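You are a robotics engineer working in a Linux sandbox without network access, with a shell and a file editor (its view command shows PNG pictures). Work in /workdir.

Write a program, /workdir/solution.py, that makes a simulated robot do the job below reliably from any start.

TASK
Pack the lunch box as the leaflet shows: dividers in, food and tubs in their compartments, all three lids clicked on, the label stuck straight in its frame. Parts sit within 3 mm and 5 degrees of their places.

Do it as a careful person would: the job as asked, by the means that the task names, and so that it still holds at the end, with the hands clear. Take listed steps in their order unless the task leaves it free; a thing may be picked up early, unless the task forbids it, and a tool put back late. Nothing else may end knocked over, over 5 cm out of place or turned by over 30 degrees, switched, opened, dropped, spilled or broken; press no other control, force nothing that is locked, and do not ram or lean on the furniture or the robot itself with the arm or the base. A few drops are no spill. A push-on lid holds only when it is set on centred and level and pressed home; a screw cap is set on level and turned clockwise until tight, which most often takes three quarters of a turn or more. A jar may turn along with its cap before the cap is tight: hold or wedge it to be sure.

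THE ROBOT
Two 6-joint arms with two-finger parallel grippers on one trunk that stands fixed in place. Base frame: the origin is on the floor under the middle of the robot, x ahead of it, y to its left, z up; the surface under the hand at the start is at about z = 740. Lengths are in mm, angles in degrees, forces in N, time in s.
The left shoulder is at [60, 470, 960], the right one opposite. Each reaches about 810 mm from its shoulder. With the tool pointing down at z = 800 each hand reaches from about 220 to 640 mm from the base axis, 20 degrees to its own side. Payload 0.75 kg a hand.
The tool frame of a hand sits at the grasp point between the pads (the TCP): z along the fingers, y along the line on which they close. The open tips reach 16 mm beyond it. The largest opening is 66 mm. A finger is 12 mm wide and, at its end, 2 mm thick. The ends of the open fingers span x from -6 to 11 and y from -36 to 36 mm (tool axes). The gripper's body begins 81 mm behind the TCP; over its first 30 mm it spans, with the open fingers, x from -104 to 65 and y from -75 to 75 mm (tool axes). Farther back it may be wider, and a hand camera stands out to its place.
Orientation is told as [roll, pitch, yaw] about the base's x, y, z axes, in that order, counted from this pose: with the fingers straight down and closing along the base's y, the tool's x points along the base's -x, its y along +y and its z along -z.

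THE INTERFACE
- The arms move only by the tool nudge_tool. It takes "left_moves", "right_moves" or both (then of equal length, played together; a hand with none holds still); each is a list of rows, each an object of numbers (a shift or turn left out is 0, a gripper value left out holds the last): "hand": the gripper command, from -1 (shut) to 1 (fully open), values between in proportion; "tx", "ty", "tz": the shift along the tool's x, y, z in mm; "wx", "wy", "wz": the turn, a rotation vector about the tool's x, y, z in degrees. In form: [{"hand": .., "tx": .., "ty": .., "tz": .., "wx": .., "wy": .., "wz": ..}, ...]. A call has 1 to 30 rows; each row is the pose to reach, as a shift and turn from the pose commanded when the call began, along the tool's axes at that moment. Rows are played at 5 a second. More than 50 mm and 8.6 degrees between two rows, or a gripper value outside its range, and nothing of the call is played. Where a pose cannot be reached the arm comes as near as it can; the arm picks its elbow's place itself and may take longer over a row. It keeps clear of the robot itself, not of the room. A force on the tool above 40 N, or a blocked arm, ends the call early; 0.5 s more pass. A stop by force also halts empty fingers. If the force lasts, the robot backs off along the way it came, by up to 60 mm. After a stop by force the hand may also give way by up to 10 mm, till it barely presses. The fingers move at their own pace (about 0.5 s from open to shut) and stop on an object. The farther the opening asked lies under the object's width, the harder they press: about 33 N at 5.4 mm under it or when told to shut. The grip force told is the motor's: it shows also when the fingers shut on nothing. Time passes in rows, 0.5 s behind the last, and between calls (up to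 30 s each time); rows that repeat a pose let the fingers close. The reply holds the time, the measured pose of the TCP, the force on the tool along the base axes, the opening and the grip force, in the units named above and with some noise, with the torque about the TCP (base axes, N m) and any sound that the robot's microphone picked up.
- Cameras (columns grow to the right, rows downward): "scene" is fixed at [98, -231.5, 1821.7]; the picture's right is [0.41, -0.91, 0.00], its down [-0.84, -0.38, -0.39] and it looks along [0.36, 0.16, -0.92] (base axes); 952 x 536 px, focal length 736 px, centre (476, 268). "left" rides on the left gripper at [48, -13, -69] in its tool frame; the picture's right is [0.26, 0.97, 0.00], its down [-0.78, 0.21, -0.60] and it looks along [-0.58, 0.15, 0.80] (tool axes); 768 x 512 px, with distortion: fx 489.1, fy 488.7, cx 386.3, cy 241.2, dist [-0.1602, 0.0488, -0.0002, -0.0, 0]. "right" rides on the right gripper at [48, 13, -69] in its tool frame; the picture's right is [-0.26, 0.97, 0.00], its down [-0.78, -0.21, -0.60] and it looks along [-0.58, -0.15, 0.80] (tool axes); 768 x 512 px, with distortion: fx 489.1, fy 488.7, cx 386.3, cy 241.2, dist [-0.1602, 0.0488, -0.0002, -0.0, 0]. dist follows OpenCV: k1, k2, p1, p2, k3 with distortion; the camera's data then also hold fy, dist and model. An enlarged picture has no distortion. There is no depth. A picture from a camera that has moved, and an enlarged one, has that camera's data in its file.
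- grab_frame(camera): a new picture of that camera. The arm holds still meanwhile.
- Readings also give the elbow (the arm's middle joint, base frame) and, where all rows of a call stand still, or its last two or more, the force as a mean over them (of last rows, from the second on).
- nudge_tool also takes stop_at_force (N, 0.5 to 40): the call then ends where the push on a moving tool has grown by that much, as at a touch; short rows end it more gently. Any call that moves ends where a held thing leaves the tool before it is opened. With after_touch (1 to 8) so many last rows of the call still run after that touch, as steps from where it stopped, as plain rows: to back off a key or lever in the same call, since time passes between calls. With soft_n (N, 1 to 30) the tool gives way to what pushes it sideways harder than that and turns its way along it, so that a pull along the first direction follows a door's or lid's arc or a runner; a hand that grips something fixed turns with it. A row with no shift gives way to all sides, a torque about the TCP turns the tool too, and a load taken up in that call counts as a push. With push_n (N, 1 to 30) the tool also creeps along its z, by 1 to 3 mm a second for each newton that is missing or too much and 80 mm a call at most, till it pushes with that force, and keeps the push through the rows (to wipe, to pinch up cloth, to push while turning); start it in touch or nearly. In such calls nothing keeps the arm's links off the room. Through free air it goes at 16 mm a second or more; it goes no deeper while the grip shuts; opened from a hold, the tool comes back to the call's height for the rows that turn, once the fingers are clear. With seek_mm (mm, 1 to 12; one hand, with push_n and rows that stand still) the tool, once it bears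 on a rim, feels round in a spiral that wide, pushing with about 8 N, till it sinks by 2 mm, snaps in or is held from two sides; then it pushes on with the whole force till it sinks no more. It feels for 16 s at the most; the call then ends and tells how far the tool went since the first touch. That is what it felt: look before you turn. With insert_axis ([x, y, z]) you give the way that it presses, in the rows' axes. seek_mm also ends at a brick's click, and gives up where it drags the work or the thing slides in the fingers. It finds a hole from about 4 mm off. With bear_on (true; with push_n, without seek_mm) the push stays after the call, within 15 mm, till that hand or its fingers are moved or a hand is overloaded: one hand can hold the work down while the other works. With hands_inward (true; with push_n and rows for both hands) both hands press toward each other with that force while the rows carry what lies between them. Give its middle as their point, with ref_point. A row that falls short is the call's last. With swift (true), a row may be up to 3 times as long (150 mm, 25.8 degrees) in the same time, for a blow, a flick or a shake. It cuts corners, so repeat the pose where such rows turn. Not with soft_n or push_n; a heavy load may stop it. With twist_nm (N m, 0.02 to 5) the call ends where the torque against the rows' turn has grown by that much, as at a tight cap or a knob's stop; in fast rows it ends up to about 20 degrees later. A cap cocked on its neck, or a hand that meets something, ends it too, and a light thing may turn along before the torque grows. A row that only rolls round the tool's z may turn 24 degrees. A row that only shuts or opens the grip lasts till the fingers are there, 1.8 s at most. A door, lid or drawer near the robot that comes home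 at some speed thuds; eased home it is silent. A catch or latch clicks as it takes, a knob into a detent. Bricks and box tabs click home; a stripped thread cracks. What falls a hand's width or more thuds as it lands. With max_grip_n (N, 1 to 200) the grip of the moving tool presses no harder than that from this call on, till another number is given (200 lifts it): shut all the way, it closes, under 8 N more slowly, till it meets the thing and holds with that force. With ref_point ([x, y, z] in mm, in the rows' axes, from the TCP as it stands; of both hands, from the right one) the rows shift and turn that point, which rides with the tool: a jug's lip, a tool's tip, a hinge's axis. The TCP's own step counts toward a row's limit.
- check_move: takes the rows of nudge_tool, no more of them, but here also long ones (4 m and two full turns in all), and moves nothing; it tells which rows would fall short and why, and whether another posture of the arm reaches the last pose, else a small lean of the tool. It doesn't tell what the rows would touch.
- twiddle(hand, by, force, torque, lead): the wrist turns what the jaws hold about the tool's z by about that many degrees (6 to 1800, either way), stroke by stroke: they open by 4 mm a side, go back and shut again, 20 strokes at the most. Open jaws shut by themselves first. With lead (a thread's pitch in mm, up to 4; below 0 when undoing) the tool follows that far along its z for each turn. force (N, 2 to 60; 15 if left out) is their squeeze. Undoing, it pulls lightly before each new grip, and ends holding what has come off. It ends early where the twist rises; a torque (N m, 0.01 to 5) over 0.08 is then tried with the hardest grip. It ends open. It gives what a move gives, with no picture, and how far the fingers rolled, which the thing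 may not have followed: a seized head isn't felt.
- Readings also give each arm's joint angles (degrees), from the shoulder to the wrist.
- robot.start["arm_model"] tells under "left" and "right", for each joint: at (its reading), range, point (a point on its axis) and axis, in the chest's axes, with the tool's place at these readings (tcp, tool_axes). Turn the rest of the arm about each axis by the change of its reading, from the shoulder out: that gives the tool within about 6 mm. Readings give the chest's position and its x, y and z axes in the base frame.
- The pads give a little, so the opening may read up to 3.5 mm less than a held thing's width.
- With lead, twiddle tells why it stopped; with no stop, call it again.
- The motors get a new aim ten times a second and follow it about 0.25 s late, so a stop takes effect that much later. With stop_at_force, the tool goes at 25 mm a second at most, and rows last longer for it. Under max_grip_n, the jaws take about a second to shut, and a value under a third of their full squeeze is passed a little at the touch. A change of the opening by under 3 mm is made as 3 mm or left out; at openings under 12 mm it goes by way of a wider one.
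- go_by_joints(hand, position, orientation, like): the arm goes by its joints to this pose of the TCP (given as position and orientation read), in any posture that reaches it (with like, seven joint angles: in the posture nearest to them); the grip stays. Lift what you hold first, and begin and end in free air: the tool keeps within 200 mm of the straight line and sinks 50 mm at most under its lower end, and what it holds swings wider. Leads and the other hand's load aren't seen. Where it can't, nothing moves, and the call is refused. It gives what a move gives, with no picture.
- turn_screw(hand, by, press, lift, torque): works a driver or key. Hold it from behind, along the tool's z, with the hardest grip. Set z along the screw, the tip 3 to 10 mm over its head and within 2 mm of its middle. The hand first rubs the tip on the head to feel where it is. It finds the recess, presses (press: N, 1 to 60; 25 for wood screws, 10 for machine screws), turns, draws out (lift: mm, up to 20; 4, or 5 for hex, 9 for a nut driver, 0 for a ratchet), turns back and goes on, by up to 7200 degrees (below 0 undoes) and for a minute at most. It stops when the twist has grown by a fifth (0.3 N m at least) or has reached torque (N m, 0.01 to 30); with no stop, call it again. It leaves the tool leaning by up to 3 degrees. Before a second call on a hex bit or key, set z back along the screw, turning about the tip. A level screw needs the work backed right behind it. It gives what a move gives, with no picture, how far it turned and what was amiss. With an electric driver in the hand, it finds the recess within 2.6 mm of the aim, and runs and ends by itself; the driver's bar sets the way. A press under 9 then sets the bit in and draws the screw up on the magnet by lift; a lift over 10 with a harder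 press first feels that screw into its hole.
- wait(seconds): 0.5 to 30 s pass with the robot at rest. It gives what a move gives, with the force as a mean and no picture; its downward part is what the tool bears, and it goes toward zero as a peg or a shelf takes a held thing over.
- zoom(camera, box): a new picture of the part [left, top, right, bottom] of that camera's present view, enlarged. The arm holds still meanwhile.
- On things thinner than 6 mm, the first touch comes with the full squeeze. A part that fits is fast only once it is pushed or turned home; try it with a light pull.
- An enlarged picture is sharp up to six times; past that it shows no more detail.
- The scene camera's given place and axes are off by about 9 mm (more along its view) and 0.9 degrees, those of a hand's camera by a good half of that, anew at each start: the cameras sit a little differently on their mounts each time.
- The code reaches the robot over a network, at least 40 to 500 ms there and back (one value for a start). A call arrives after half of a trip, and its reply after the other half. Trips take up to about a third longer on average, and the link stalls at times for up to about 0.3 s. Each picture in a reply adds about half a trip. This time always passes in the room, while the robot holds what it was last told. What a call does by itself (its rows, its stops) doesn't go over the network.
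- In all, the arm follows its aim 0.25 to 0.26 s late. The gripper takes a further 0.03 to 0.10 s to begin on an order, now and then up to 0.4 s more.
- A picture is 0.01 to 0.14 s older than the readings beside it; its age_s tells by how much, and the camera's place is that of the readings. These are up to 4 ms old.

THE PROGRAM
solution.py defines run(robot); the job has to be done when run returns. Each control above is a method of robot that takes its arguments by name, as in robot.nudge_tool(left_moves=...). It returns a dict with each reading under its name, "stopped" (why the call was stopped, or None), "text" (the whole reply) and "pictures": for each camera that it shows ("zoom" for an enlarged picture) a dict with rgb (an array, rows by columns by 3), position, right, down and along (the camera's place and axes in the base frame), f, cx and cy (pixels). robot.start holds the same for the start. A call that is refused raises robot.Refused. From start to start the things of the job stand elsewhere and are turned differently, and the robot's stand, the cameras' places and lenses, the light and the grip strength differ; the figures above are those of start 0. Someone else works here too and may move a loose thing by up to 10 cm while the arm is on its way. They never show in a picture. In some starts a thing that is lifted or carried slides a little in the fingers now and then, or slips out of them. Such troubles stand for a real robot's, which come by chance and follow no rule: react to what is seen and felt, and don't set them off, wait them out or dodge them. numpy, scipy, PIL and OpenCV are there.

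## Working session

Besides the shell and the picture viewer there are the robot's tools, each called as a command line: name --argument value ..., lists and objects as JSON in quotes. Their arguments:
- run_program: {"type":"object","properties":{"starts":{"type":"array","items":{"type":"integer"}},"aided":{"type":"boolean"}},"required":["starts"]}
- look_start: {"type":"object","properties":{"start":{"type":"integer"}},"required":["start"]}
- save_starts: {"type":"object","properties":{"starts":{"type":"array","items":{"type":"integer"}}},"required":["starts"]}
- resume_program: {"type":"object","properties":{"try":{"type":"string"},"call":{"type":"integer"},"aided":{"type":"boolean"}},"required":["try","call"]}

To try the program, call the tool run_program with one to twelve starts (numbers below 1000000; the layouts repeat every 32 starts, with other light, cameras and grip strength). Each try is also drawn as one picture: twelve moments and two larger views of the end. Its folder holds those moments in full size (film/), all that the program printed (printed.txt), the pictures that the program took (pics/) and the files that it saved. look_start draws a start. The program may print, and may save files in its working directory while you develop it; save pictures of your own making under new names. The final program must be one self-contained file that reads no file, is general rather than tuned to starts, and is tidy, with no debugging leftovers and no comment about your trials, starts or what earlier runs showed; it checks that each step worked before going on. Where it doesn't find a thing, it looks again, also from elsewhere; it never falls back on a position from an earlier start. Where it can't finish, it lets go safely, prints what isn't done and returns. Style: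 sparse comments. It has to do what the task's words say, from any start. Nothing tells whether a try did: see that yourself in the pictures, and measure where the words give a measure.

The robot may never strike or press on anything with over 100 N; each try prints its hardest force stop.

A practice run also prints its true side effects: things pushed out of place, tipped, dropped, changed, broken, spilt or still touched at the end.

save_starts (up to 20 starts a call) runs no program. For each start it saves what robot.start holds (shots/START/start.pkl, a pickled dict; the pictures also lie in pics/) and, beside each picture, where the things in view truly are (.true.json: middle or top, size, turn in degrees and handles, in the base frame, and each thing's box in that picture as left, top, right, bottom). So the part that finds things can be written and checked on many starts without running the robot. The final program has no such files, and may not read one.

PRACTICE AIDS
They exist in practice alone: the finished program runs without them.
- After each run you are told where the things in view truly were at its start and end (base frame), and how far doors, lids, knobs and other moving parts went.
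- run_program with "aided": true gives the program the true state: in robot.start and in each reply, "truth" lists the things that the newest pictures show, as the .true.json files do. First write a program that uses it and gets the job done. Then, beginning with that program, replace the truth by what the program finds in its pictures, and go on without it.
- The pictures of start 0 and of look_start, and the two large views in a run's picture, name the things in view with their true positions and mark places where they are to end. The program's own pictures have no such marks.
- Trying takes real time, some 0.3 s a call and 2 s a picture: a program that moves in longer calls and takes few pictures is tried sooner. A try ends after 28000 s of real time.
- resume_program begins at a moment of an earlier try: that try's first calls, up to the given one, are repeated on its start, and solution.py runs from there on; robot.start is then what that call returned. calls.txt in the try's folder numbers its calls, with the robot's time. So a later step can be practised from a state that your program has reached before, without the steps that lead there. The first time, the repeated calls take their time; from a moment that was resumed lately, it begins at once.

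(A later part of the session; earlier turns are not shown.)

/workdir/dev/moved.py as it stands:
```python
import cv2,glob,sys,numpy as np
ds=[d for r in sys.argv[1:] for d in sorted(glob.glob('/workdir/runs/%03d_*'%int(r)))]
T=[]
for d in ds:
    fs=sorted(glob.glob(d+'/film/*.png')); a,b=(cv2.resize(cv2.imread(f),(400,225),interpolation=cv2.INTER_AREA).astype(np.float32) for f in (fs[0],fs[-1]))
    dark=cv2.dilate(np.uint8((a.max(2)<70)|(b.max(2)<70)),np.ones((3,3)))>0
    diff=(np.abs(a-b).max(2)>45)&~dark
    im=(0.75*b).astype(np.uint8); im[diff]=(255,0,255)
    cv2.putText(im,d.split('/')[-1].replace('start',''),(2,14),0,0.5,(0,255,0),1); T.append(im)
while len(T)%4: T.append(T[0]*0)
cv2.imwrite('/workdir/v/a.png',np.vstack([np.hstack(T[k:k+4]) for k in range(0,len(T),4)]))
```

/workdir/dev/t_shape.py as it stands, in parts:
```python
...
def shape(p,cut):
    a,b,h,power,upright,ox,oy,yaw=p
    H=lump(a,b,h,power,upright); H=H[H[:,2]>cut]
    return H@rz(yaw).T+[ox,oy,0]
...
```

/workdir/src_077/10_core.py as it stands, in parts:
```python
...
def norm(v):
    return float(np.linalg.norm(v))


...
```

run_program --starts '[400,401,402,403,404,405,406,407,408,409,410,411]' --aided false

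```text
start 400: the program ran to its end; ended at 1545 s after 846 calls; force stops 0; side effects: none; picture: runs/077_start400/film.png
truly, at the start (base frame, mm): cream lunch box middle [359.0, -168.0, 765.0], turned 175.0 degrees; long divider middle [632.0, -84.0, 766.0], turned -92.0 degrees; short divider middle [562.0, -81.0, 766.0], turned -92.0 degrees; short divider middle [597.0, -82.0, 766.0], turned -92.0 degrees; small croquette middle [341.0, 278.0, 759.0], turned -87.0 degrees; glazed rib middle [347.0, 178.0, 758.0], turned -87.0 degrees; rice roll slice middle [352.0, 83.0, 755.0], turned -87.0 degrees; rice roll slice middle [277.0, 78.0, 755.0], turned -87.0 degrees; chicken bite middle [263.0, 277.0, 758.0], turned -87.0 degrees; chicken bite middle [267.0, 210.0, 758.0], turned -87.0 degrees; chicken bite middle [271.0, 143.0, 758.0], turned -87.0 degrees; radish tub middle [356.0, -21.0, 755.0], turned -17.0 degrees; sauce tub middle [460.0, 300.0, 755.0], turned 90.0 degrees; lunch box label middle [498.0, -438.0, 815.0], turned -95.0 degrees; round tub lid middle [553.0, 88.0, 745.0], turned -64.0 degrees; round tub lid middle [541.0, 199.0, 745.0], turned -107.0 degrees
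truly, at the end (base frame, mm): cream lunch box middle [356.0, -168.0, 765.0], turned 175.0 degrees; long divider middle [356.0, -168.0, 764.0], turned -5.0 degrees; short divider middle [397.0, -171.0, 764.0], turned -95.0 degrees; short divider middle [316.0, -164.0, 764.0], turned -95.0 degrees; small croquette middle [280.0, -118.0, 759.0], turned -5.0 degrees; glazed rib middle [360.0, -125.0, 758.0], turned -5.0 degrees; rice roll slice middle [274.0, -184.0, 755.0], turned -86.0 degrees; rice roll slice middle [271.0, -226.0, 755.0], turned -106.0 degrees; chicken bite middle [421.0, -111.0, 758.0], turned 179.0 degrees; chicken bite middle [461.0, -114.0, 758.0], turned -91.0 degrees; chicken bite middle [439.0, -148.0, 758.0], turned -122.0 degrees; radish tub middle [353.0, -211.0, 759.0], turned -37.0 degrees; sauce tub middle [432.0, -218.0, 759.0], turned 39.0 degrees; lunch box label middle [355.0, -168.0, 793.0], turned -5.0 degrees; round tub lid middle [353.0, -211.0, 773.0], turned -115.0 degrees; round tub lid middle [432.0, -218.0, 773.0], turned -156.0 degrees
The lunch box is packed, closed and labelled.

start 401: the program ran to its end; ended at 1430 s after 793 calls; force stops 0; side effects: none; picture: runs/077_start401/film.png
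truly, at the start (base frame, mm): cream lunch box middle [382.0, -129.0, 765.0], turned -91.0 degrees; long divider middle [598.0, -148.0, 766.0], turned -81.0 degrees; short divider middle [529.0, -158.0, 766.0], turned -81.0 degrees; short divider middle [563.0, -153.0, 766.0], turned -81.0 degrees; small croquette middle [340.0, 263.0, 759.0], turned -87.0 degrees; glazed rib middle [345.0, 164.0, 758.0], turned -87.0 degrees; rice roll slice middle [350.0, 69.0, 755.0], turned -87.0 degrees; rice roll slice middle [274.0, 65.0, 755.0], turned -87.0 degrees; chicken bite middle [262.0, 264.0, 758.0], turned -87.0 degrees; chicken bite middle [266.0, 197.0, 758.0], turned -87.0 degrees; chicken bite middle [269.0, 130.0, 758.0], turned -87.0 degrees; radish tub middle [529.0, 55.0, 755.0], turned -131.0 degrees; sauce tub middle [459.0, 216.0, 755.0], turned 56.0 degrees; lunch box label middle [506.0, -368.0, 815.0], turned -100.0 degrees; round tub lid middle [621.0, 29.0, 745.0], turned -6.0 degrees; round tub lid middle [694.0, 167.0, 745.0], turned 11.0 degrees
truly, at the end (base frame, mm): cream lunch box middle [378.0, -121.0, 765.0], turned -91.0 degrees; long divider middle [378.0, -121.0, 764.0], turned -91.0 degrees; short divider middle [377.0, -161.0, 764.0], turned -1.0 degrees; short divider middle [379.0, -80.0, 764.0], turned -1.0 degrees; small croquette middle [423.0, -42.0, 759.0], turned -91.0 degrees; glazed rib middle [421.0, -121.0, 758.0], turned -90.0 degrees; rice roll slice middle [317.0, -40.0, 755.0], turned -87.0 degrees; rice roll slice middle [357.0, -40.0, 755.0], turned -100.0 degrees; chicken bite middle [437.0, -182.0, 758.0], turned -143.0 degrees; chicken bite middle [400.0, -201.0, 758.0], turned -119.0 degrees; chicken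 bite middle [437.0, -220.0, 758.0], turned -118.0 degrees; radish tub middle [334.0, -120.0, 759.0], turned 108.0 degrees; sauce tub middle [333.0, -200.0, 759.0], turned 27.0 degrees; lunch box label middle [378.0, -122.0, 793.0], turned -91.0 degrees; round tub lid middle [333.0, -200.0, 773.0], turned 176.0 degrees; round tub lid middle [334.0, -120.0, 773.0], turned -49.0 degrees
The lunch box is packed, closed and labelled.

start 402: the program ran to its end; ended at 2125 s after 1043 calls; force stops 0; side effects: none; picture: runs/077_start402/film.png
truly, at the start (base frame, mm): cream lunch box middle [456.0, -185.0, 765.0], turned -89.0 degrees; long divider middle [674.0, -223.0, 766.0], turned -94.0 degrees; short divider middle [604.0, -218.0, 766.0], turned -94.0 degrees; short divider middle [639.0, -221.0, 766.0], turned -94.0 degrees; small croquette middle [403.0, 230.0, 759.0], turned -91.0 degrees; glazed rib middle [403.0, 130.0, 758.0], turned -91.0 degrees; rice roll slice middle [401.0, 35.0, 755.0], turned -91.0 degrees; rice roll slice middle [325.0, 36.0, 755.0], turned -91.0 degrees; chicken bite middle [326.0, 235.0, 758.0], turned -91.0 degrees; chicken bite middle [325.0, 168.0, 758.0], turned -91.0 degrees; chicken bite middle [324.0, 101.0, 758.0], turned -91.0 degrees; radish tub middle [523.0, -4.0, 755.0], turned 65.0 degrees; sauce tub middle [581.0, 90.0, 755.0], turned 64.0 degrees; lunch box label middle [601.0, -449.0, 815.0], turned -91.0 degrees; round tub lid middle [631.0, -43.0, 745.0], turned -2.0 degrees; round tub lid middle [647.0, 285.0, 745.0], turned -33.0 degrees
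truly, at the end (base frame, mm): cream lunch box middle [447.0, -191.0, 765.0], turned -89.0 degrees; long divider middle [446.0, -191.0, 764.0], turned -89.0 degrees; short divider middle [446.0, -151.0, 764.0], turned -179.0 degrees; short divider middle [447.0, -231.0, 764.0], turned 1.0 degrees; small croquette middle [488.0, -110.0, 759.0], turned -89.0 degrees; glazed rib middle [489.0, -189.0, 758.0], turned -88.0 degrees; rice roll slice middle [423.0, -111.0, 755.0], turned -115.0 degrees; rice roll slice middle [381.0, -112.0, 755.0], turned -100.0 degrees; chicken bite middle [511.0, -291.0, 758.0], turned -134.0 degrees; chicken bite middle [475.0, -269.0, 758.0], turned 174.0 degrees; chicken bite middle [508.0, -249.0, 758.0], turned -79.0 degrees; radish tub middle [404.0, -193.0, 759.0], turned 57.0 degrees; sauce tub middle [405.0, -271.0, 759.0], turned 4.0 degrees; lunch box label middle [448.0, -191.0, 793.0], turned -89.0 degrees; round tub lid middle [404.0, -193.0, 773.0], turned 31.0 degrees; round tub lid middle [405.0, -271.0, 773.0], turned -109.0 degrees
The lunch box is packed, closed and labelled.

start 403: the program ran to its end; ended at 1586 s after 761 calls; force stops 0; side effects: none; picture: runs/077_start403/film.png
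truly, at the start (base frame, mm): cream lunch box middle [345.0, -5.0, 765.0], turned 90.0 degrees; long divider middle [565.0, 4.0, 766.0], turned -90.0 degrees; short divider middle [495.0, 4.0, 766.0], turned -90.0 degrees; short divider middle [530.0, 4.0, 766.0], turned -90.0 degrees; small croquette middle [315.0, 397.0, 759.0], turned -83.0 degrees; glazed rib middle [327.0, 297.0, 758.0], turned -83.0 degrees; rice roll slice middle [338.0, 203.0, 755.0], turned -83.0 degrees; rice roll slice middle [263.0, 194.0, 755.0], turned -83.0 degrees; chicken bite middle [237.0, 392.0, 758.0], turned -83.0 degrees; chicken bite middle [245.0, 325.0, 758.0], turned -83.0 degrees; chicken bite middle [253.0, 259.0, 758.0], turned -83.0 degrees; radish tub middle [520.0, 464.0, 755.0], turned 89.0 degrees; sauce tub middle [440.0, 283.0, 755.0], turned -99.0 degrees; lunch box label middle [467.0, -235.0, 815.0], turned -75.0 degrees; round tub lid middle [526.0, 183.0, 745.0], turned 85.0 degrees; round tub lid middle [695.0, 310.0, 745.0], turned 130.0 degrees
truly, at the end (base frame, mm): cream lunch box middle [337.0, -14.0, 765.0], turned 89.0 degrees; long divider middle [337.0, -14.0, 764.0], turned -91.0 degrees; short divider middle [336.0, -55.0, 764.0], turned -1.0 degrees; short divider middle [338.0, 26.0, 764.0], turned -1.0 degrees; small croquette middle [380.0, 65.0, 759.0], turned -91.0 degrees; glazed rib middle [380.0, -15.0, 758.0], turned -90.0 degrees; rice roll slice middle [315.0, 66.0, 755.0], turned -100.0 degrees; rice roll slice middle [274.0, 66.0, 755.0], turned -81.0 degrees; chicken bite middle [398.0, -114.0, 758.0], turned 111.0 degrees; chicken bite middle [362.0, -95.0, 758.0], turned 174.0 degrees; chicken bite middle [397.0,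 -76.0, 758.0], turned -175.0 degrees; radish tub middle [294.0, -12.0, 759.0], turned 28.0 degrees; sauce tub middle [292.0, -94.0, 759.0], turned -143.0 degrees; lunch box label middle [338.0, -15.0, 793.0], turned -91.0 degrees; round tub lid middle [294.0, -12.0, 773.0], turned 54.0 degrees; round tub lid middle [292.0, -94.0, 773.0], turned 42.0 degrees
The lunch box is packed, closed and labelled.

start 404: the program ran to its end; ended at 3130 s after 1245 calls; force stops 0; side effects: none; picture: runs/077_start404/film.png
truly, at the start (base frame, mm): cream lunch box middle [344.0, -178.0, 765.0], turned -100.0 degrees; long divider middle [591.0, -179.0, 766.0], turned -82.0 degrees; short divider middle [521.0, -189.0, 766.0], turned -82.0 degrees; short divider middle [556.0, -184.0, 766.0], turned -82.0 degrees; small croquette middle [355.0, 248.0, 759.0], turned -82.0 degrees; glazed rib middle [369.0, 149.0, 758.0], turned -82.0 degrees; rice roll slice middle [382.0, 55.0, 755.0], turned -82.0 degrees; rice roll slice middle [307.0, 44.0, 755.0], turned -82.0 degrees; chicken bite middle [277.0, 242.0, 758.0], turned -82.0 degrees; chicken bite middle [287.0, 175.0, 758.0], turned -82.0 degrees; chicken bite middle [296.0, 109.0, 758.0], turned -82.0 degrees; radish tub middle [510.0, -38.0, 755.0], turned 23.0 degrees; sauce tub middle [555.0, 74.0, 755.0], turned -92.0 degrees; lunch box label middle [505.0, -399.0, 815.0], turned -82.0 degrees; round tub lid middle [660.0, 151.0, 745.0], turned -148.0 degrees; round tub lid middle [493.0, 202.0, 745.0], turned -170.0 degrees
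truly, at the end (base frame, mm): cream lunch box middle [335.0, -169.0, 765.0], turned -101.0 degrees; long divider middle [334.0, -169.0, 764.0], turned -101.0 degrees; short divider middle [327.0, -209.0, 764.0], turned -11.0 degrees; short divider middle [342.0, -129.0, 764.0], turned -11.0 degrees; small croquette middle [392.0, -99.0, 759.0], turned 79.0 degrees; glazed rib middle [378.0, -176.0, 758.0], turned -100.0 degrees; rice roll slice middle [326.0, -86.0, 755.0], turned -142.0 degrees; rice roll slice middle [287.0, -79.0, 755.0], turned -110.0 degrees; chicken bite middle [377.0, -278.0, 758.0], turned -114.0 degrees; chicken bite middle [346.0, -253.0, 758.0], turned -119.0 degrees; chicken bite middle [384.0, -239.0, 758.0], turned 57.0 degrees; radish tub middle [293.0, -160.0, 759.0], turned 27.0 degrees; sauce tub middle [279.0, -240.0, 759.0], turned -72.0 degrees; lunch box label middle [335.0, -170.0, 793.0], turned -101.0 degrees; round tub lid middle [293.0, -160.0, 773.0], turned 156.0 degrees; round tub lid middle [279.0, -240.0, 773.0], turned 140.0 degrees
The lunch box is packed, closed and labelled.

start 405: the program ran to its end; ended at 1610 s after 778 calls; force stops 0; side effects: none; picture: runs/077_start405/film.png
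truly, at the start (base frame, mm): cream lunch box middle [371.0, -240.0, 765.0], turned -174.0 degrees; long divider middle [615.0, -265.0, 766.0], turned -91.0 degrees; short divider middle [545.0, -264.0, 766.0], turned -91.0 degrees; short divider middle [580.0, -265.0, 766.0], turned -91.0 degrees; small croquette middle [340.0, 223.0, 759.0], turned -87.0 degrees; glazed rib middle [346.0, 124.0, 758.0], turned -87.0 degrees; rice roll slice middle [351.0, 28.0, 755.0], turned -87.0 degrees; rice roll slice middle [276.0, 24.0, 755.0], turned -87.0 degrees; chicken bite middle [262.0, 223.0, 758.0], turned -87.0 degrees; chicken bite middle [266.0, 156.0, 758.0], turned -87.0 degrees; chicken bite middle [270.0, 89.0, 758.0], turned -87.0 degrees; radish tub middle [468.0, -76.0, 755.0], turned 165.0 degrees; sauce tub middle [525.0, 219.0, 755.0], turned -106.0 degrees; lunch box label middle [578.0, -523.0, 815.0], turned -122.0 degrees; round tub lid middle [595.0, -12.0, 745.0], turned -165.0 degrees; round tub lid middle [605.0, 97.0, 745.0], turned -150.0 degrees
truly, at the end (base frame, mm): cream lunch box middle [364.0, -240.0, 765.0], turned -176.0 degrees; long divider middle [364.0, -240.0, 764.0], turned 4.0 degrees; short divider middle [324.0, -243.0, 764.0], turned -86.0 degrees; short divider middle [404.0, -237.0, 764.0], turned -86.0 degrees; small croquette middle [282.0, -202.0, 759.0], turned 4.0 degrees; glazed rib middle [361.0, -198.0, 758.0], turned 3.0 degrees; rice roll slice middle [288.0, -309.0, 755.0], turned -114.0 degrees; rice roll slice middle [285.0, -270.0, 755.0], turned -113.0 degrees; chicken bite middle [461.0, -171.0, 758.0], turned -104.0 degrees; chicken bite middle [420.0, -175.0, 758.0], turned -68.0 degrees;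 chicken bite middle [442.0, -210.0, 758.0], turned -96.0 degrees; radish tub middle [366.0, -283.0, 759.0], turned 154.0 degrees; sauce tub middle [446.0, -277.0, 759.0], turned -160.0 degrees; lunch box label middle [363.0, -240.0, 793.0], turned 4.0 degrees; round tub lid middle [446.0, -277.0, 773.0], turned 171.0 degrees; round tub lid middle [366.0, -283.0, 773.0], turned 153.0 degrees
The lunch box is packed, closed and labelled.

start 406: the program ran to its end; ended at 1496 s after 809 calls; force stops 0; side effects: none; picture: runs/077_start406/film.png
truly, at the start (base frame, mm): cream lunch box middle [383.0, -81.0, 765.0], turned -92.0 degrees; long divider middle [582.0, -108.0, 766.0], turned -95.0 degrees; short divider middle [513.0, -102.0, 766.0], turned -95.0 degrees; short divider middle [547.0, -105.0, 766.0], turned -95.0 degrees; small croquette middle [358.0, 306.0, 759.0], turned -89.0 degrees; glazed rib middle [360.0, 206.0, 758.0], turned -89.0 degrees; rice roll slice middle [362.0, 111.0, 755.0], turned -89.0 degrees; rice roll slice middle [286.0, 109.0, 755.0], turned -89.0 degrees; chicken bite middle [280.0, 308.0, 758.0], turned -89.0 degrees; chicken bite middle [282.0, 241.0, 758.0], turned -89.0 degrees; chicken bite middle [283.0, 174.0, 758.0], turned -89.0 degrees; radish tub middle [564.0, 52.0, 755.0], turned -92.0 degrees; sauce tub middle [548.0, 356.0, 755.0], turned -15.0 degrees; lunch box label middle [546.0, -396.0, 815.0], turned -77.0 degrees; round tub lid middle [505.0, 171.0, 745.0], turned 72.0 degrees; round tub lid middle [666.0, 270.0, 745.0], turned -8.0 degrees
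truly, at the end (base frame, mm): cream lunch box middle [377.0, -76.0, 765.0], turned -92.0 degrees; long divider middle [377.0, -76.0, 764.0], turned -92.0 degrees; short divider middle [376.0, -117.0, 764.0], turned 178.0 degrees; short divider middle [379.0, -36.0, 764.0], turned 178.0 degrees; small croquette middle [423.0, 2.0, 759.0], turned -92.0 degrees; glazed rib middle [420.0, -77.0, 758.0], turned -92.0 degrees; rice roll slice middle [358.0, 3.0, 755.0], turned -91.0 degrees; rice roll slice middle [318.0, 6.0, 755.0], turned -103.0 degrees; chicken bite middle [436.0, -177.0, 758.0], turned -27.0 degrees; chicken bite middle [401.0, -156.0, 758.0], turned -147.0 degrees; chicken bite middle [435.0, -139.0, 758.0], turned 163.0 degrees; radish tub middle [334.0, -74.0, 759.0], turned -140.0 degrees; sauce tub middle [330.0, -155.0, 759.0], turned -108.0 degrees; lunch box label middle [377.0, -75.0, 793.0], turned -92.0 degrees; round tub lid middle [334.0, -74.0, 773.0], turned 40.0 degrees; round tub lid middle [330.0, -155.0, 773.0], turned -175.0 degrees
The lunch box is packed, closed and labelled.

start 407: the program ran to its end; ended at 1521 s after 757 calls; force stops 0; side effects: none; picture: runs/077_start407/film.png
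truly, at the start (base frame, mm): cream lunch box middle [323.0, -86.0, 765.0], turned -79.0 degrees; long divider middle [556.0, -166.0, 766.0], turned -87.0 degrees; short divider middle [486.0, -170.0, 766.0], turned -87.0 degrees; short divider middle [521.0, -168.0, 766.0], turned -87.0 degrees; small croquette middle [291.0, 359.0, 759.0], turned -86.0 degrees; glazed rib middle [299.0, 259.0, 758.0], turned -86.0 degrees; rice roll slice middle [306.0, 164.0, 755.0], turned -86.0 degrees; rice roll slice middle [230.0, 159.0, 755.0], turned -86.0 degrees; chicken bite middle [213.0, 357.0, 758.0], turned -86.0 degrees; chicken bite middle [218.0, 291.0, 758.0], turned -86.0 degrees; chicken bite middle [223.0, 224.0, 758.0], turned -86.0 degrees; radish tub middle [412.0, 329.0, 755.0], turned 105.0 degrees; sauce tub middle [569.0, -2.0, 755.0], turned 174.0 degrees; lunch box label middle [475.0, -410.0, 815.0], turned -94.0 degrees; round tub lid middle [623.0, 235.0, 745.0], turned -161.0 degrees; round tub lid middle [434.0, 185.0, 745.0], turned -85.0 degrees
truly, at the end (base frame, mm): cream lunch box middle [311.0, -95.0, 765.0], turned -79.0 degrees; long divider middle [310.0, -95.0, 764.0], turned -79.0 degrees; short divider middle [318.0, -135.0, 764.0], turned -169.0 degrees; short divider middle [303.0, -56.0, 764.0], turned -169.0 degrees; small croquette middle [338.0, -9.0, 759.0], turned -80.0 degrees; glazed rib middle [352.0, -88.0, 758.0], turned -80.0 degrees; rice roll slice middle [234.0, -29.0, 755.0], turned -106.0 degrees; rice roll slice middle [273.0, -21.0, 755.0], turned -71.0 degrees; chicken bite middle [352.0, -169.0, 758.0], turned -75.0 degrees; chicken bite middle [382.0, -143.0, 758.0], turned -80.0 degrees; chicken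 bite middle [389.0, -181.0, 758.0], turned -90.0 degrees; radish tub middle [269.0, -102.0, 759.0], turned 55.0 degrees; sauce tub middle [283.0, -182.0, 759.0], turned -162.0 degrees; lunch box label middle [310.0, -95.0, 793.0], turned -79.0 degrees; round tub lid middle [269.0, -102.0, 773.0], turned 134.0 degrees; round tub lid middle [283.0, -182.0, 773.0], turned -134.0 degrees
The lunch box is packed, closed and labelled.

start 408: the program ran to its end; ended at 1563 s after 752 calls; force stops 0; side effects: none; picture: runs/077_start408/film.png
truly, at the start (base frame, mm): cream lunch box middle [364.0, -117.0, 765.0], turned -90.0 degrees; long divider middle [592.0, -184.0, 766.0], turned -101.0 degrees; short divider middle [523.0, -171.0, 766.0], turned -101.0 degrees; short divider middle [557.0, -177.0, 766.0], turned -101.0 degrees; small croquette middle [353.0, 308.0, 759.0], turned -84.0 degrees; glazed rib middle [364.0, 209.0, 758.0], turned -84.0 degrees; rice roll slice middle [375.0, 114.0, 755.0], turned -84.0 degrees; rice roll slice middle [299.0, 106.0, 755.0], turned -84.0 degrees; chicken bite middle [275.0, 304.0, 758.0], turned -84.0 degrees; chicken bite middle [283.0, 237.0, 758.0], turned -84.0 degrees; chicken bite middle [290.0, 171.0, 758.0], turned -84.0 degrees; radish tub middle [479.0, 132.0, 755.0], turned 10.0 degrees; sauce tub middle [500.0, 217.0, 755.0], turned 21.0 degrees; lunch box label middle [547.0, -416.0, 815.0], turned -118.0 degrees; round tub lid middle [515.0, -19.0, 745.0], turned 0.0 degrees; round tub lid middle [568.0, 92.0, 745.0], turned -139.0 degrees
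truly, at the end (base frame, mm): cream lunch box middle [356.0, -110.0, 765.0], turned -90.0 degrees; long divider middle [356.0, -110.0, 764.0], turned -90.0 degrees; short divider middle [356.0, -151.0, 764.0], turned -180.0 degrees; short divider middle [356.0, -69.0, 764.0], turned -180.0 degrees; small croquette middle [398.0, -29.0, 759.0], turned -89.0 degrees; glazed rib middle [397.0, -109.0, 758.0], turned -90.0 degrees; rice roll slice middle [331.0, -31.0, 755.0], turned -98.0 degrees; rice roll slice middle [292.0, -30.0, 755.0], turned -81.0 degrees; chicken bite middle [418.0, -209.0, 758.0], turned 53.0 degrees; chicken bite middle [383.0, -189.0, 758.0], turned -110.0 degrees; chicken bite middle [417.0, -169.0, 758.0], turned -129.0 degrees; radish tub middle [312.0, -110.0, 759.0], turned -49.0 degrees; sauce tub middle [312.0, -190.0, 759.0], turned -54.0 degrees; lunch box label middle [355.0, -110.0, 793.0], turned -89.0 degrees; round tub lid middle [312.0, -110.0, 773.0], turned 61.0 degrees; round tub lid middle [312.0, -190.0, 773.0], turned -94.0 degrees
The lunch box is packed, closed and labelled.

start 409: the program ran to its end; ended at 1693 s after 776 calls; force stops 0; side effects: none; picture: runs/077_start409/film.png
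truly, at the start (base frame, mm): cream lunch box middle [363.0, -167.0, 765.0], turned -86.0 degrees; long divider middle [605.0, -146.0, 766.0], turned -90.0 degrees; short divider middle [535.0, -146.0, 766.0], turned -90.0 degrees; short divider middle [570.0, -146.0, 766.0], turned -90.0 degrees; small croquette middle [344.0, 322.0, 759.0], turned -86.0 degrees; glazed rib middle [351.0, 223.0, 758.0], turned -86.0 degrees; rice roll slice middle [357.0, 128.0, 755.0], turned -86.0 degrees; rice roll slice middle [281.0, 123.0, 755.0], turned -86.0 degrees; chicken bite middle [266.0, 322.0, 758.0], turned -86.0 degrees; chicken bite middle [270.0, 255.0, 758.0], turned -86.0 degrees; chicken bite middle [275.0, 188.0, 758.0], turned -86.0 degrees; radish tub middle [512.0, 168.0, 755.0], turned 120.0 degrees; sauce tub middle [526.0, 297.0, 755.0], turned -53.0 degrees; lunch box label middle [493.0, -463.0, 815.0], turned -56.0 degrees; round tub lid middle [527.0, 24.0, 745.0], turned -175.0 degrees; round tub lid middle [655.0, 223.0, 745.0], turned 94.0 degrees
truly, at the end (base frame, mm): cream lunch box middle [365.0, -161.0, 765.0], turned -84.0 degrees; long divider middle [365.0, -161.0, 764.0], turned -84.0 degrees; short divider middle [369.0, -201.0, 764.0], turned -174.0 degrees; short divider middle [361.0, -121.0, 764.0], turned 6.0 degrees; small croquette middle [400.0, -76.0, 759.0], turned -83.0 degrees; glazed rib middle [408.0, -155.0, 758.0], turned -84.0 degrees; rice roll slice middle [334.0, -83.0, 755.0], turned -111.0 degrees; rice roll slice middle [294.0, -88.0, 755.0], turned -92.0 degrees; chicken bite middle [438.0, -252.0, 758.0], turned -142.0 degrees; chicken bite middle [400.0, -238.0, 758.0], turned -128.0 degrees; chicken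 bite middle [431.0, -215.0, 758.0], turned -141.0 degrees; radish tub middle [323.0, -166.0, 759.0], turned 80.0 degrees; sauce tub middle [331.0, -245.0, 759.0], turned -127.0 degrees; lunch box label middle [365.0, -161.0, 793.0], turned -84.0 degrees; round tub lid middle [323.0, -166.0, 773.0], turned 156.0 degrees; round tub lid middle [331.0, -245.0, 773.0], turned 21.0 degrees
The lunch box is packed, closed and labelled.

start 410: the program ran to its end; ended at 1502 s after 874 calls; force stops 0; side effects: none; picture: runs/077_start410/film.png
truly, at the start (base frame, mm): cream lunch box middle [409.0, -237.0, 765.0], turned -106.0 degrees; long divider middle [668.0, -211.0, 766.0], turned -92.0 degrees; short divider middle [598.0, -209.0, 766.0], turned -92.0 degrees; short divider middle [633.0, -210.0, 766.0], turned -92.0 degrees; small croquette middle [407.0, 164.0, 759.0], turned -93.0 degrees; glazed rib middle [402.0, 64.0, 758.0], turned -93.0 degrees; rice roll slice middle [397.0, -31.0, 755.0], turned -93.0 degrees; rice roll slice middle [321.0, -27.0, 755.0], turned -93.0 degrees; chicken bite middle [330.0, 172.0, 758.0], turned -93.0 degrees; chicken bite middle [326.0, 105.0, 758.0], turned -93.0 degrees; chicken bite middle [323.0, 38.0, 758.0], turned -93.0 degrees; radish tub middle [529.0, 96.0, 755.0], turned 155.0 degrees; sauce tub middle [554.0, -37.0, 755.0], turned 152.0 degrees; lunch box label middle [647.0, -523.0, 815.0], turned -106.0 degrees; round tub lid middle [638.0, 55.0, 745.0], turned -33.0 degrees; round tub lid middle [634.0, 159.0, 745.0], turned -80.0 degrees
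truly, at the end (base frame, mm): cream lunch box middle [403.0, -229.0, 765.0], turned -107.0 degrees; long divider middle [403.0, -229.0, 764.0], turned -107.0 degrees; short divider middle [391.0, -268.0, 764.0], turned -17.0 degrees; short divider middle [415.0, -190.0, 764.0], turned -17.0 degrees; small croquette middle [467.0, -166.0, 759.0], turned -106.0 degrees; glazed rib middle [442.0, -242.0, 758.0], turned -106.0 degrees; rice roll slice middle [404.0, -146.0, 755.0], turned -96.0 degrees; rice roll slice middle [368.0, -134.0, 755.0], turned -115.0 degrees; chicken bite middle [402.0, -313.0, 758.0], turned -140.0 degrees; chicken bite middle [432.0, -343.0, 758.0], turned -144.0 degrees; chicken bite middle [444.0, -306.0, 758.0], turned -112.0 degrees; radish tub middle [361.0, -217.0, 759.0], turned 123.0 degrees; sauce tub middle [338.0, -292.0, 759.0], turned 134.0 degrees; lunch box label middle [402.0, -228.0, 793.0], turned -106.0 degrees; round tub lid middle [361.0, -217.0, 773.0], turned -126.0 degrees; round tub lid middle [338.0, -292.0, 773.0], turned -143.0 degrees
The lunch box is packed, closed and labelled.

start 411: the program ran to its end; ended at 1411 s after 766 calls; force stops 0; side effects: none; picture: runs/077_start411/film.png
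truly, at the start (base frame, mm): cream lunch box middle [380.0, -212.0, 765.0], turned -90.0 degrees; long divider middle [600.0, -242.0, 766.0], turned -69.0 degrees; short divider middle [535.0, -267.0, 766.0], turned -69.0 degrees; short divider middle [567.0, -255.0, 766.0], turned -69.0 degrees; small croquette middle [342.0, 218.0, 759.0], turned -88.0 degrees; glazed rib middle [347.0, 118.0, 758.0], turned -88.0 degrees; rice roll slice middle [351.0, 23.0, 755.0], turned -88.0 degrees; rice roll slice middle [275.0, 19.0, 755.0], turned -88.0 degrees; chicken bite middle [264.0, 219.0, 758.0], turned -88.0 degrees; chicken bite middle [267.0, 152.0, 758.0], turned -88.0 degrees; chicken bite middle [270.0, 85.0, 758.0], turned -88.0 degrees; radish tub middle [587.0, 188.0, 755.0], turned 39.0 degrees; sauce tub middle [610.0, 94.0, 755.0], turned 122.0 degrees; lunch box label middle [551.0, -437.0, 815.0], turned -86.0 degrees; round tub lid middle [488.0, 121.0, 745.0], turned -100.0 degrees; round tub lid middle [532.0, -41.0, 745.0], turned -77.0 degrees
truly, at the end (base frame, mm): cream lunch box middle [377.0, -219.0, 765.0], turned -89.0 degrees; long divider middle [377.0, -219.0, 764.0], turned -89.0 degrees; short divider middle [378.0, -259.0, 764.0], turned 1.0 degrees; short divider middle [376.0, -179.0, 764.0], turned 1.0 degrees; small croquette middle [418.0, -138.0, 759.0], turned -88.0 degrees; glazed rib middle [420.0, -218.0, 758.0], turned -89.0 degrees; rice roll slice middle [351.0, -140.0, 755.0], turned -101.0 degrees; rice roll slice middle [312.0, -140.0, 755.0], turned -98.0 degrees; chicken bite middle [442.0, -316.0, 758.0], turned -109.0 degrees; chicken bite middle [439.0, -278.0, 758.0], turned -162.0 degrees; chicken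 bite middle [404.0, -298.0, 758.0], turned -130.0 degrees; radish tub middle [335.0, -221.0, 759.0], turned -23.0 degrees; sauce tub middle [335.0, -300.0, 759.0], turned 33.0 degrees; lunch box label middle [377.0, -218.0, 793.0], turned -89.0 degrees; round tub lid middle [335.0, -300.0, 773.0], turned -144.0 degrees; round tub lid middle [335.0, -221.0, 773.0], turned -76.0 degrees
The lunch box is packed, closed and labelled.
```

```bash
cd /workdir && cat > dev/score2.py <<'EOF'
import sys,numpy as np
from scipy.optimize import least_squares
# line: start box(x y yaw) long(x y) short short croq(x y yaw) rib(x y yaw) roll roll bite bite bite radish sauce label(x y yaw)
N=['long','short','short','croq','rib','roll','roll','bite','bite','bite','radish','sauce','label']
W={'long':[(0,0)],'short':[(-40,0),(40,0)],'croq':[(-80,43)],'rib':[(0,43)],'bite':[(61,61.5),(100,61.5),(80.5,25)],'roll':[(-80,-63),(-80,-23)],'radish':[(0,-43)],'sauce':[(80,-43)],'label':[(0,0)]}
wrap=lambda a,p:(a+p/2)%p-p/2
for l in open(sys.argv[1]):
    v=list(map(float,l.split()))
    if not v: continue
    s=int(v.pop(0)); b=[v.pop(0) for _ in range(3)]; P=[];A=[]
    for n in N:
        P.append((v.pop(0),v.pop(0))); A.append(v.pop(0) if n in('croq','rib','label') else None)
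    assert not v,s
    P=np.array(P)
    def errs(x,y,yaw):
        c,sn=np.cos(np.radians(yaw)),np.sin(np.radians(yaw)); Q=(P-[x,y])@np.array([[c,-sn],[sn,c]])
        return np.array([min((q-w for w in np.array(W[n],float)),key=np.linalg.norm) for n,q in zip(N,Q)])
    yaw=min((b[2],b[2]+180),key=lambda y:np.abs(errs(b[0],b[1],y)).sum())
    E=errs(b[0],b[1],yaw); d=np.linalg.norm(E,axis=1)
    # the box's pose within the rounding of its numbers that suits the dividers and the parts best
    r=least_squares(lambda x:np.r_[(errs(b[0]+x[0],b[1]+x[1],yaw+x[2])/np.where(np.arange(13)<3,0.5,1.0)[:,None]).ravel(),x/0.29],np.zeros(3),bounds=(-.5,.5)).x
    E2=errs(b[0]+r[0],b[1]+r[1],yaw+r[2]); d2=np.linalg.norm(E2,axis=1)
    print(s,'worst as rounded %.1f %s; best box pose %.1f'%(d.max(),N[d.argmax()],d2.max()),[(n,e.round(1).tolist()) for n,e in zip(N,E2) if np.linalg.norm(e)>2],'angle',max(abs(wrap(a-yaw,180)) for a in A if a is not None))
EOF
cat > dev/e077.txt <<'EOF'
400 356 -168 175 356 -168 397 -171 316 -164 280 -118 -5 360 -125 -5 274 -184 271 -226 421 -111 461 -114 439 -148 353 -211 432 -218 355 -168 -5
401 378 -121 -91 378 -121 377 -161 379 -80 423 -42 -91 421 -121 -90 317 -40 357 -40 437 -182 400 -201 437 -220 334 -120 333 -200 378 -122 -91
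402 447 -191 -89 446 -191 446 -151 447 -231 488 -110 -89 489 -189 -88 423 -111 381 -112 511 -291 475 -269 508 -249 404 -193 405 -271 448 -191 -89
403 337 -14 89 337 -14 336 -55 338 26 380 65 -91 380 -15 -90 315 66 274 66 398 -114 362 -95 397 -76 294 -12 292 -94 338 -15 -91
404 335 -169 -101 334 -169 327 -209 342 -129 392 -99 79 378 -176 -100 326 -86 287 -79 377 -278 346 -253 384 -239 293 -160 279 -240 335 -170 -101
405 364 -240 -176 364 -240 324 -243 404 -237 282 -202 4 361 -198 3 288 -309 285 -270 461 -171 420 -175 442 -210 366 -283 446 -277 363 -240 4
406 377 -76 -92 377 -76 376 -117 379 -36 423 2 -92 420 -77 -92 358 3 318 6 436 -177 401 -156 435 -139 334 -74 330 -155 377 -75 -92
407 311 -95 -79 310 -95 318 -135 303 -56 338 -9 -80 352 -88 -80 234 -29 273 -21 352 -169 382 -143 389 -181 269 -102 283 -182 310 -95 -79
408 356 -110 -90 356 -110 356 -151 356 -69 398 -29 -89 397 -109 -90 331 -31 292 -30 418 -209 383 -189 417 -169 312 -110 312 -190 355 -110 -89
409 365 -161 -84 365 -161 369 -201 361 -121 400 -76 -83 408 -155 -84 334 -83 294 -88 438 -252 400 -238 431 -215 323 -166 331 -245 365 -161 -84
410 403 -229 -107 403 -229 391 -268 415 -190 467 -166 -106 442 -242 -106 404 -146 368 -134 402 -313 432 -343 444 -306 361 -217 338 -292 402 -228 -106
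411 377 -219 -89 377 -219 378 -259 376 -179 418 -138 -88 420 -218 -89 351 -140 312 -140 442 -316 439 -278 404 -298 335 -221 335 -300 377 -218 -89
EOF
python3 dev/score2.py dev/e077.txt; python3 dev/moved.py 77; head -5 runs/077_start404/calls.txt; for d in runs/077_*; do echo $d $(grep -c -i -E "stopped|left the tool" $d/calls.txt) $(grep -c -i snap $d/calls.txt) $(grep -c -i thud $d/calls.txt); done
```

```text
400 worst as rounded 2.2 roll; best box pose 1.9 [] angle 0.0
401 worst as rounded 2.2 bite; best box pose 2.0 [('bite', [-2.0, -0.4])] angle 1.0
402 worst as rounded 2.6 bite; best box pose 2.5 [('bite', [-1.8, 1.7]), ('bite', [-1.6, -1.4])] angle 1.0
403 worst as rounded 1.8 roll; best box pose 1.6 [] angle 1.0
404 worst as rounded 1.8 bite; best box pose 1.4 [] angle 1.0
405 worst as rounded 1.7 roll; best box pose 1.8 [] angle 1.0
406 worst as rounded 2.3 bite; best box pose 2.2 [('bite', [-1.5, 1.6])] angle 0.0
407 worst as rounded 1.7 rib; best box pose 1.7 [] angle 1.0
408 worst as rounded 2.5 bite; best box pose 2.1 [('bite', [-1.2, 1.7])] angle 1.0
409 worst as rounded 2.5 bite; best box pose 2.0 [] angle 1.0
410 worst as rounded 2.2 rib; best box pose 1.9 [] angle 1.0
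411 worst as rounded 2.6 bite; best box pose 1.8 [] angle 1.0
1 5.8 s nudge_tool
2 9.6 s nudge_tool
3 9.8 s grab_frame
4 11.6 s zoom
5 19.7 s nudge_tool
runs/077_start400 0 0 0
runs/077_start401 0 0 0
runs/077_start402 0 0 0
runs/077_start403 0 0 0
runs/077_start404 0 0 0
runs/077_start405 0 0 0
runs/077_start406 0 0 0
runs/077_start407 0 0 0
runs/077_start408 0 0 0
runs/077_start409 0 0 0
runs/077_start410 0 0 0
runs/077_start411 0 0 0
```

View /workdir/v/a.png

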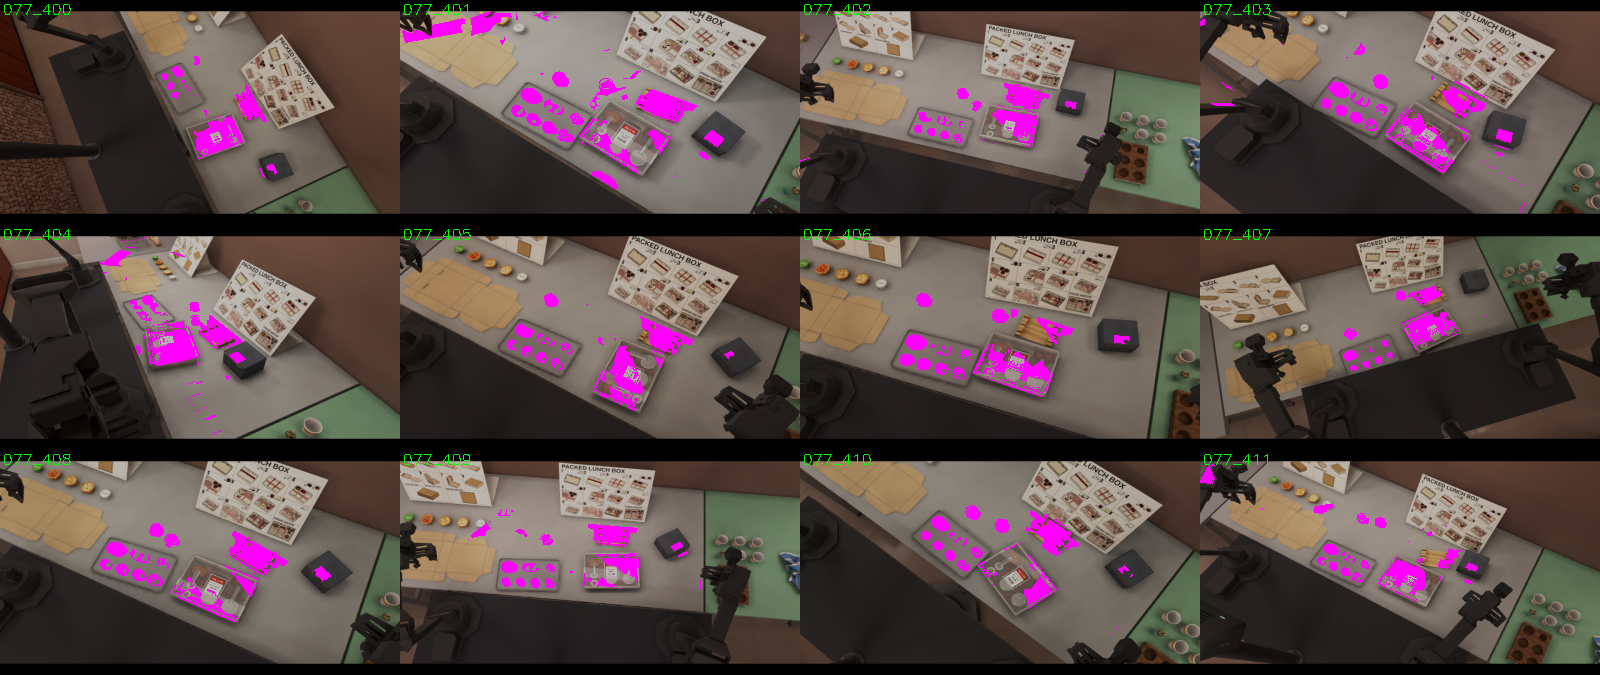

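View /workdir/runs/077_start404/film.png

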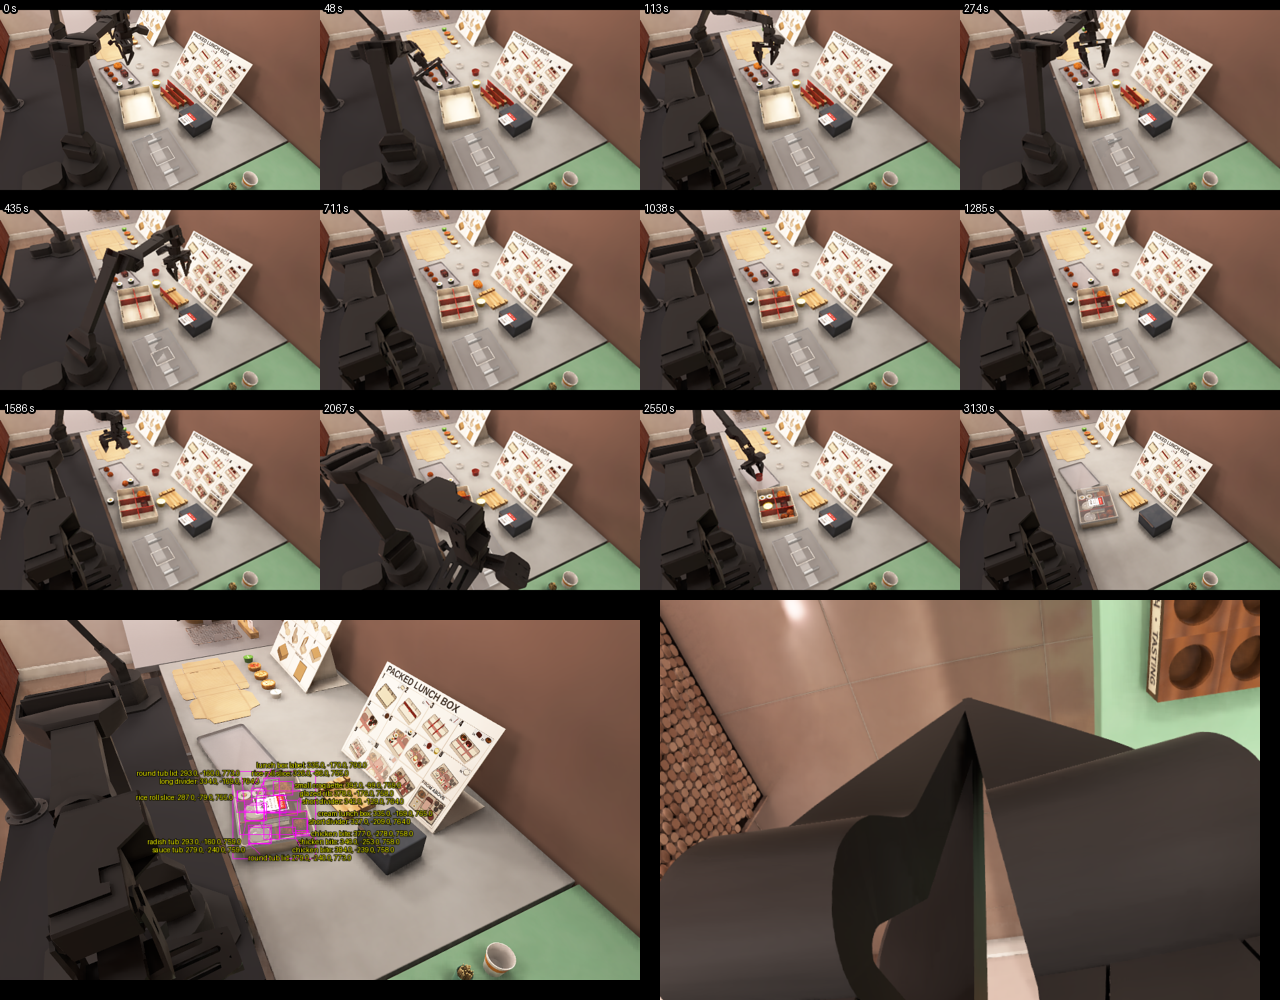

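```bash
cd /workdir && python3 -c "
import cv2,numpy as np
T=[]
for s,(x,y) in ((400,(345,820)),(403,(368,838)),(405,(365,838)),(404,(275,805))):
    im=cv2.imread('runs/077_start%d/film.png'%s); T.append(cv2.resize(im[y-75:y+75,x-100:x+100],None,fx=3.5,fy=3.5,interpolation=cv2.INTER_CUBIC))
cv2.imwrite('v/a.png',np.vstack([np.hstack(T[:2]),np.hstack(T[2:])]))"
```

```text
(no output)
```

look_start --start 403

```text
time_s: 0.0
left_position: [372.7, 367.6, 1007.6]
left_orientation: [0.4, 1.1, 0.0]
left_ft_force: [0.5, -0.6, 0.5]
left_ft_torque: [-0.04, -0.01, 0.02]
left_width: 66.0
left_finger_force: 0.1
left_joint angles: [18.2, -4.0, 0.0, 104.8, -0.1, 80.4, 18.1]
left_elbow: [97.0, 458.2, 1262.9]
right_position: [349.9, 18.8, 953.0]
right_orientation: [-1.1, 0.8, 0.6]
right_ft_force: [1.6, 1.3, 0.7]
right_ft_torque: [-0.03, -0.01, 0.0]
right_width: 66.0
right_finger_force: 0.1
right_joint angles: [59.3, 56.7, 0.0, 18.4, 0.1, 106.3, 58.7]
right_elbow: [205.0, -225.9, 1075.1]
chest position: [0.1, -0.1, 960.0]
chest axes: [[1.0, 0.0, 0.0], [0.0, 1.0, 0.0], [0.0, 0.0, 1.0]]
pictures: runs/078_start403/pics/000_scene.png, runs/078_start403/pics/000_right.png, runs/078_start403/pics/000_left.png
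```

```bash
cd /workdir && python3 -c "
import cv2,numpy as np
a=cv2.imread('v/a.png'); b=cv2.imread('runs/078_start403/pics/000_scene.png')
b=cv2.resize(b,None,fx=a.shape[1]/b.shape[1],fy=a.shape[1]/b.shape[1],interpolation=cv2.INTER_CUBIC)
cv2.imwrite('v/b.png',b)"
```

```text
(no output)
```

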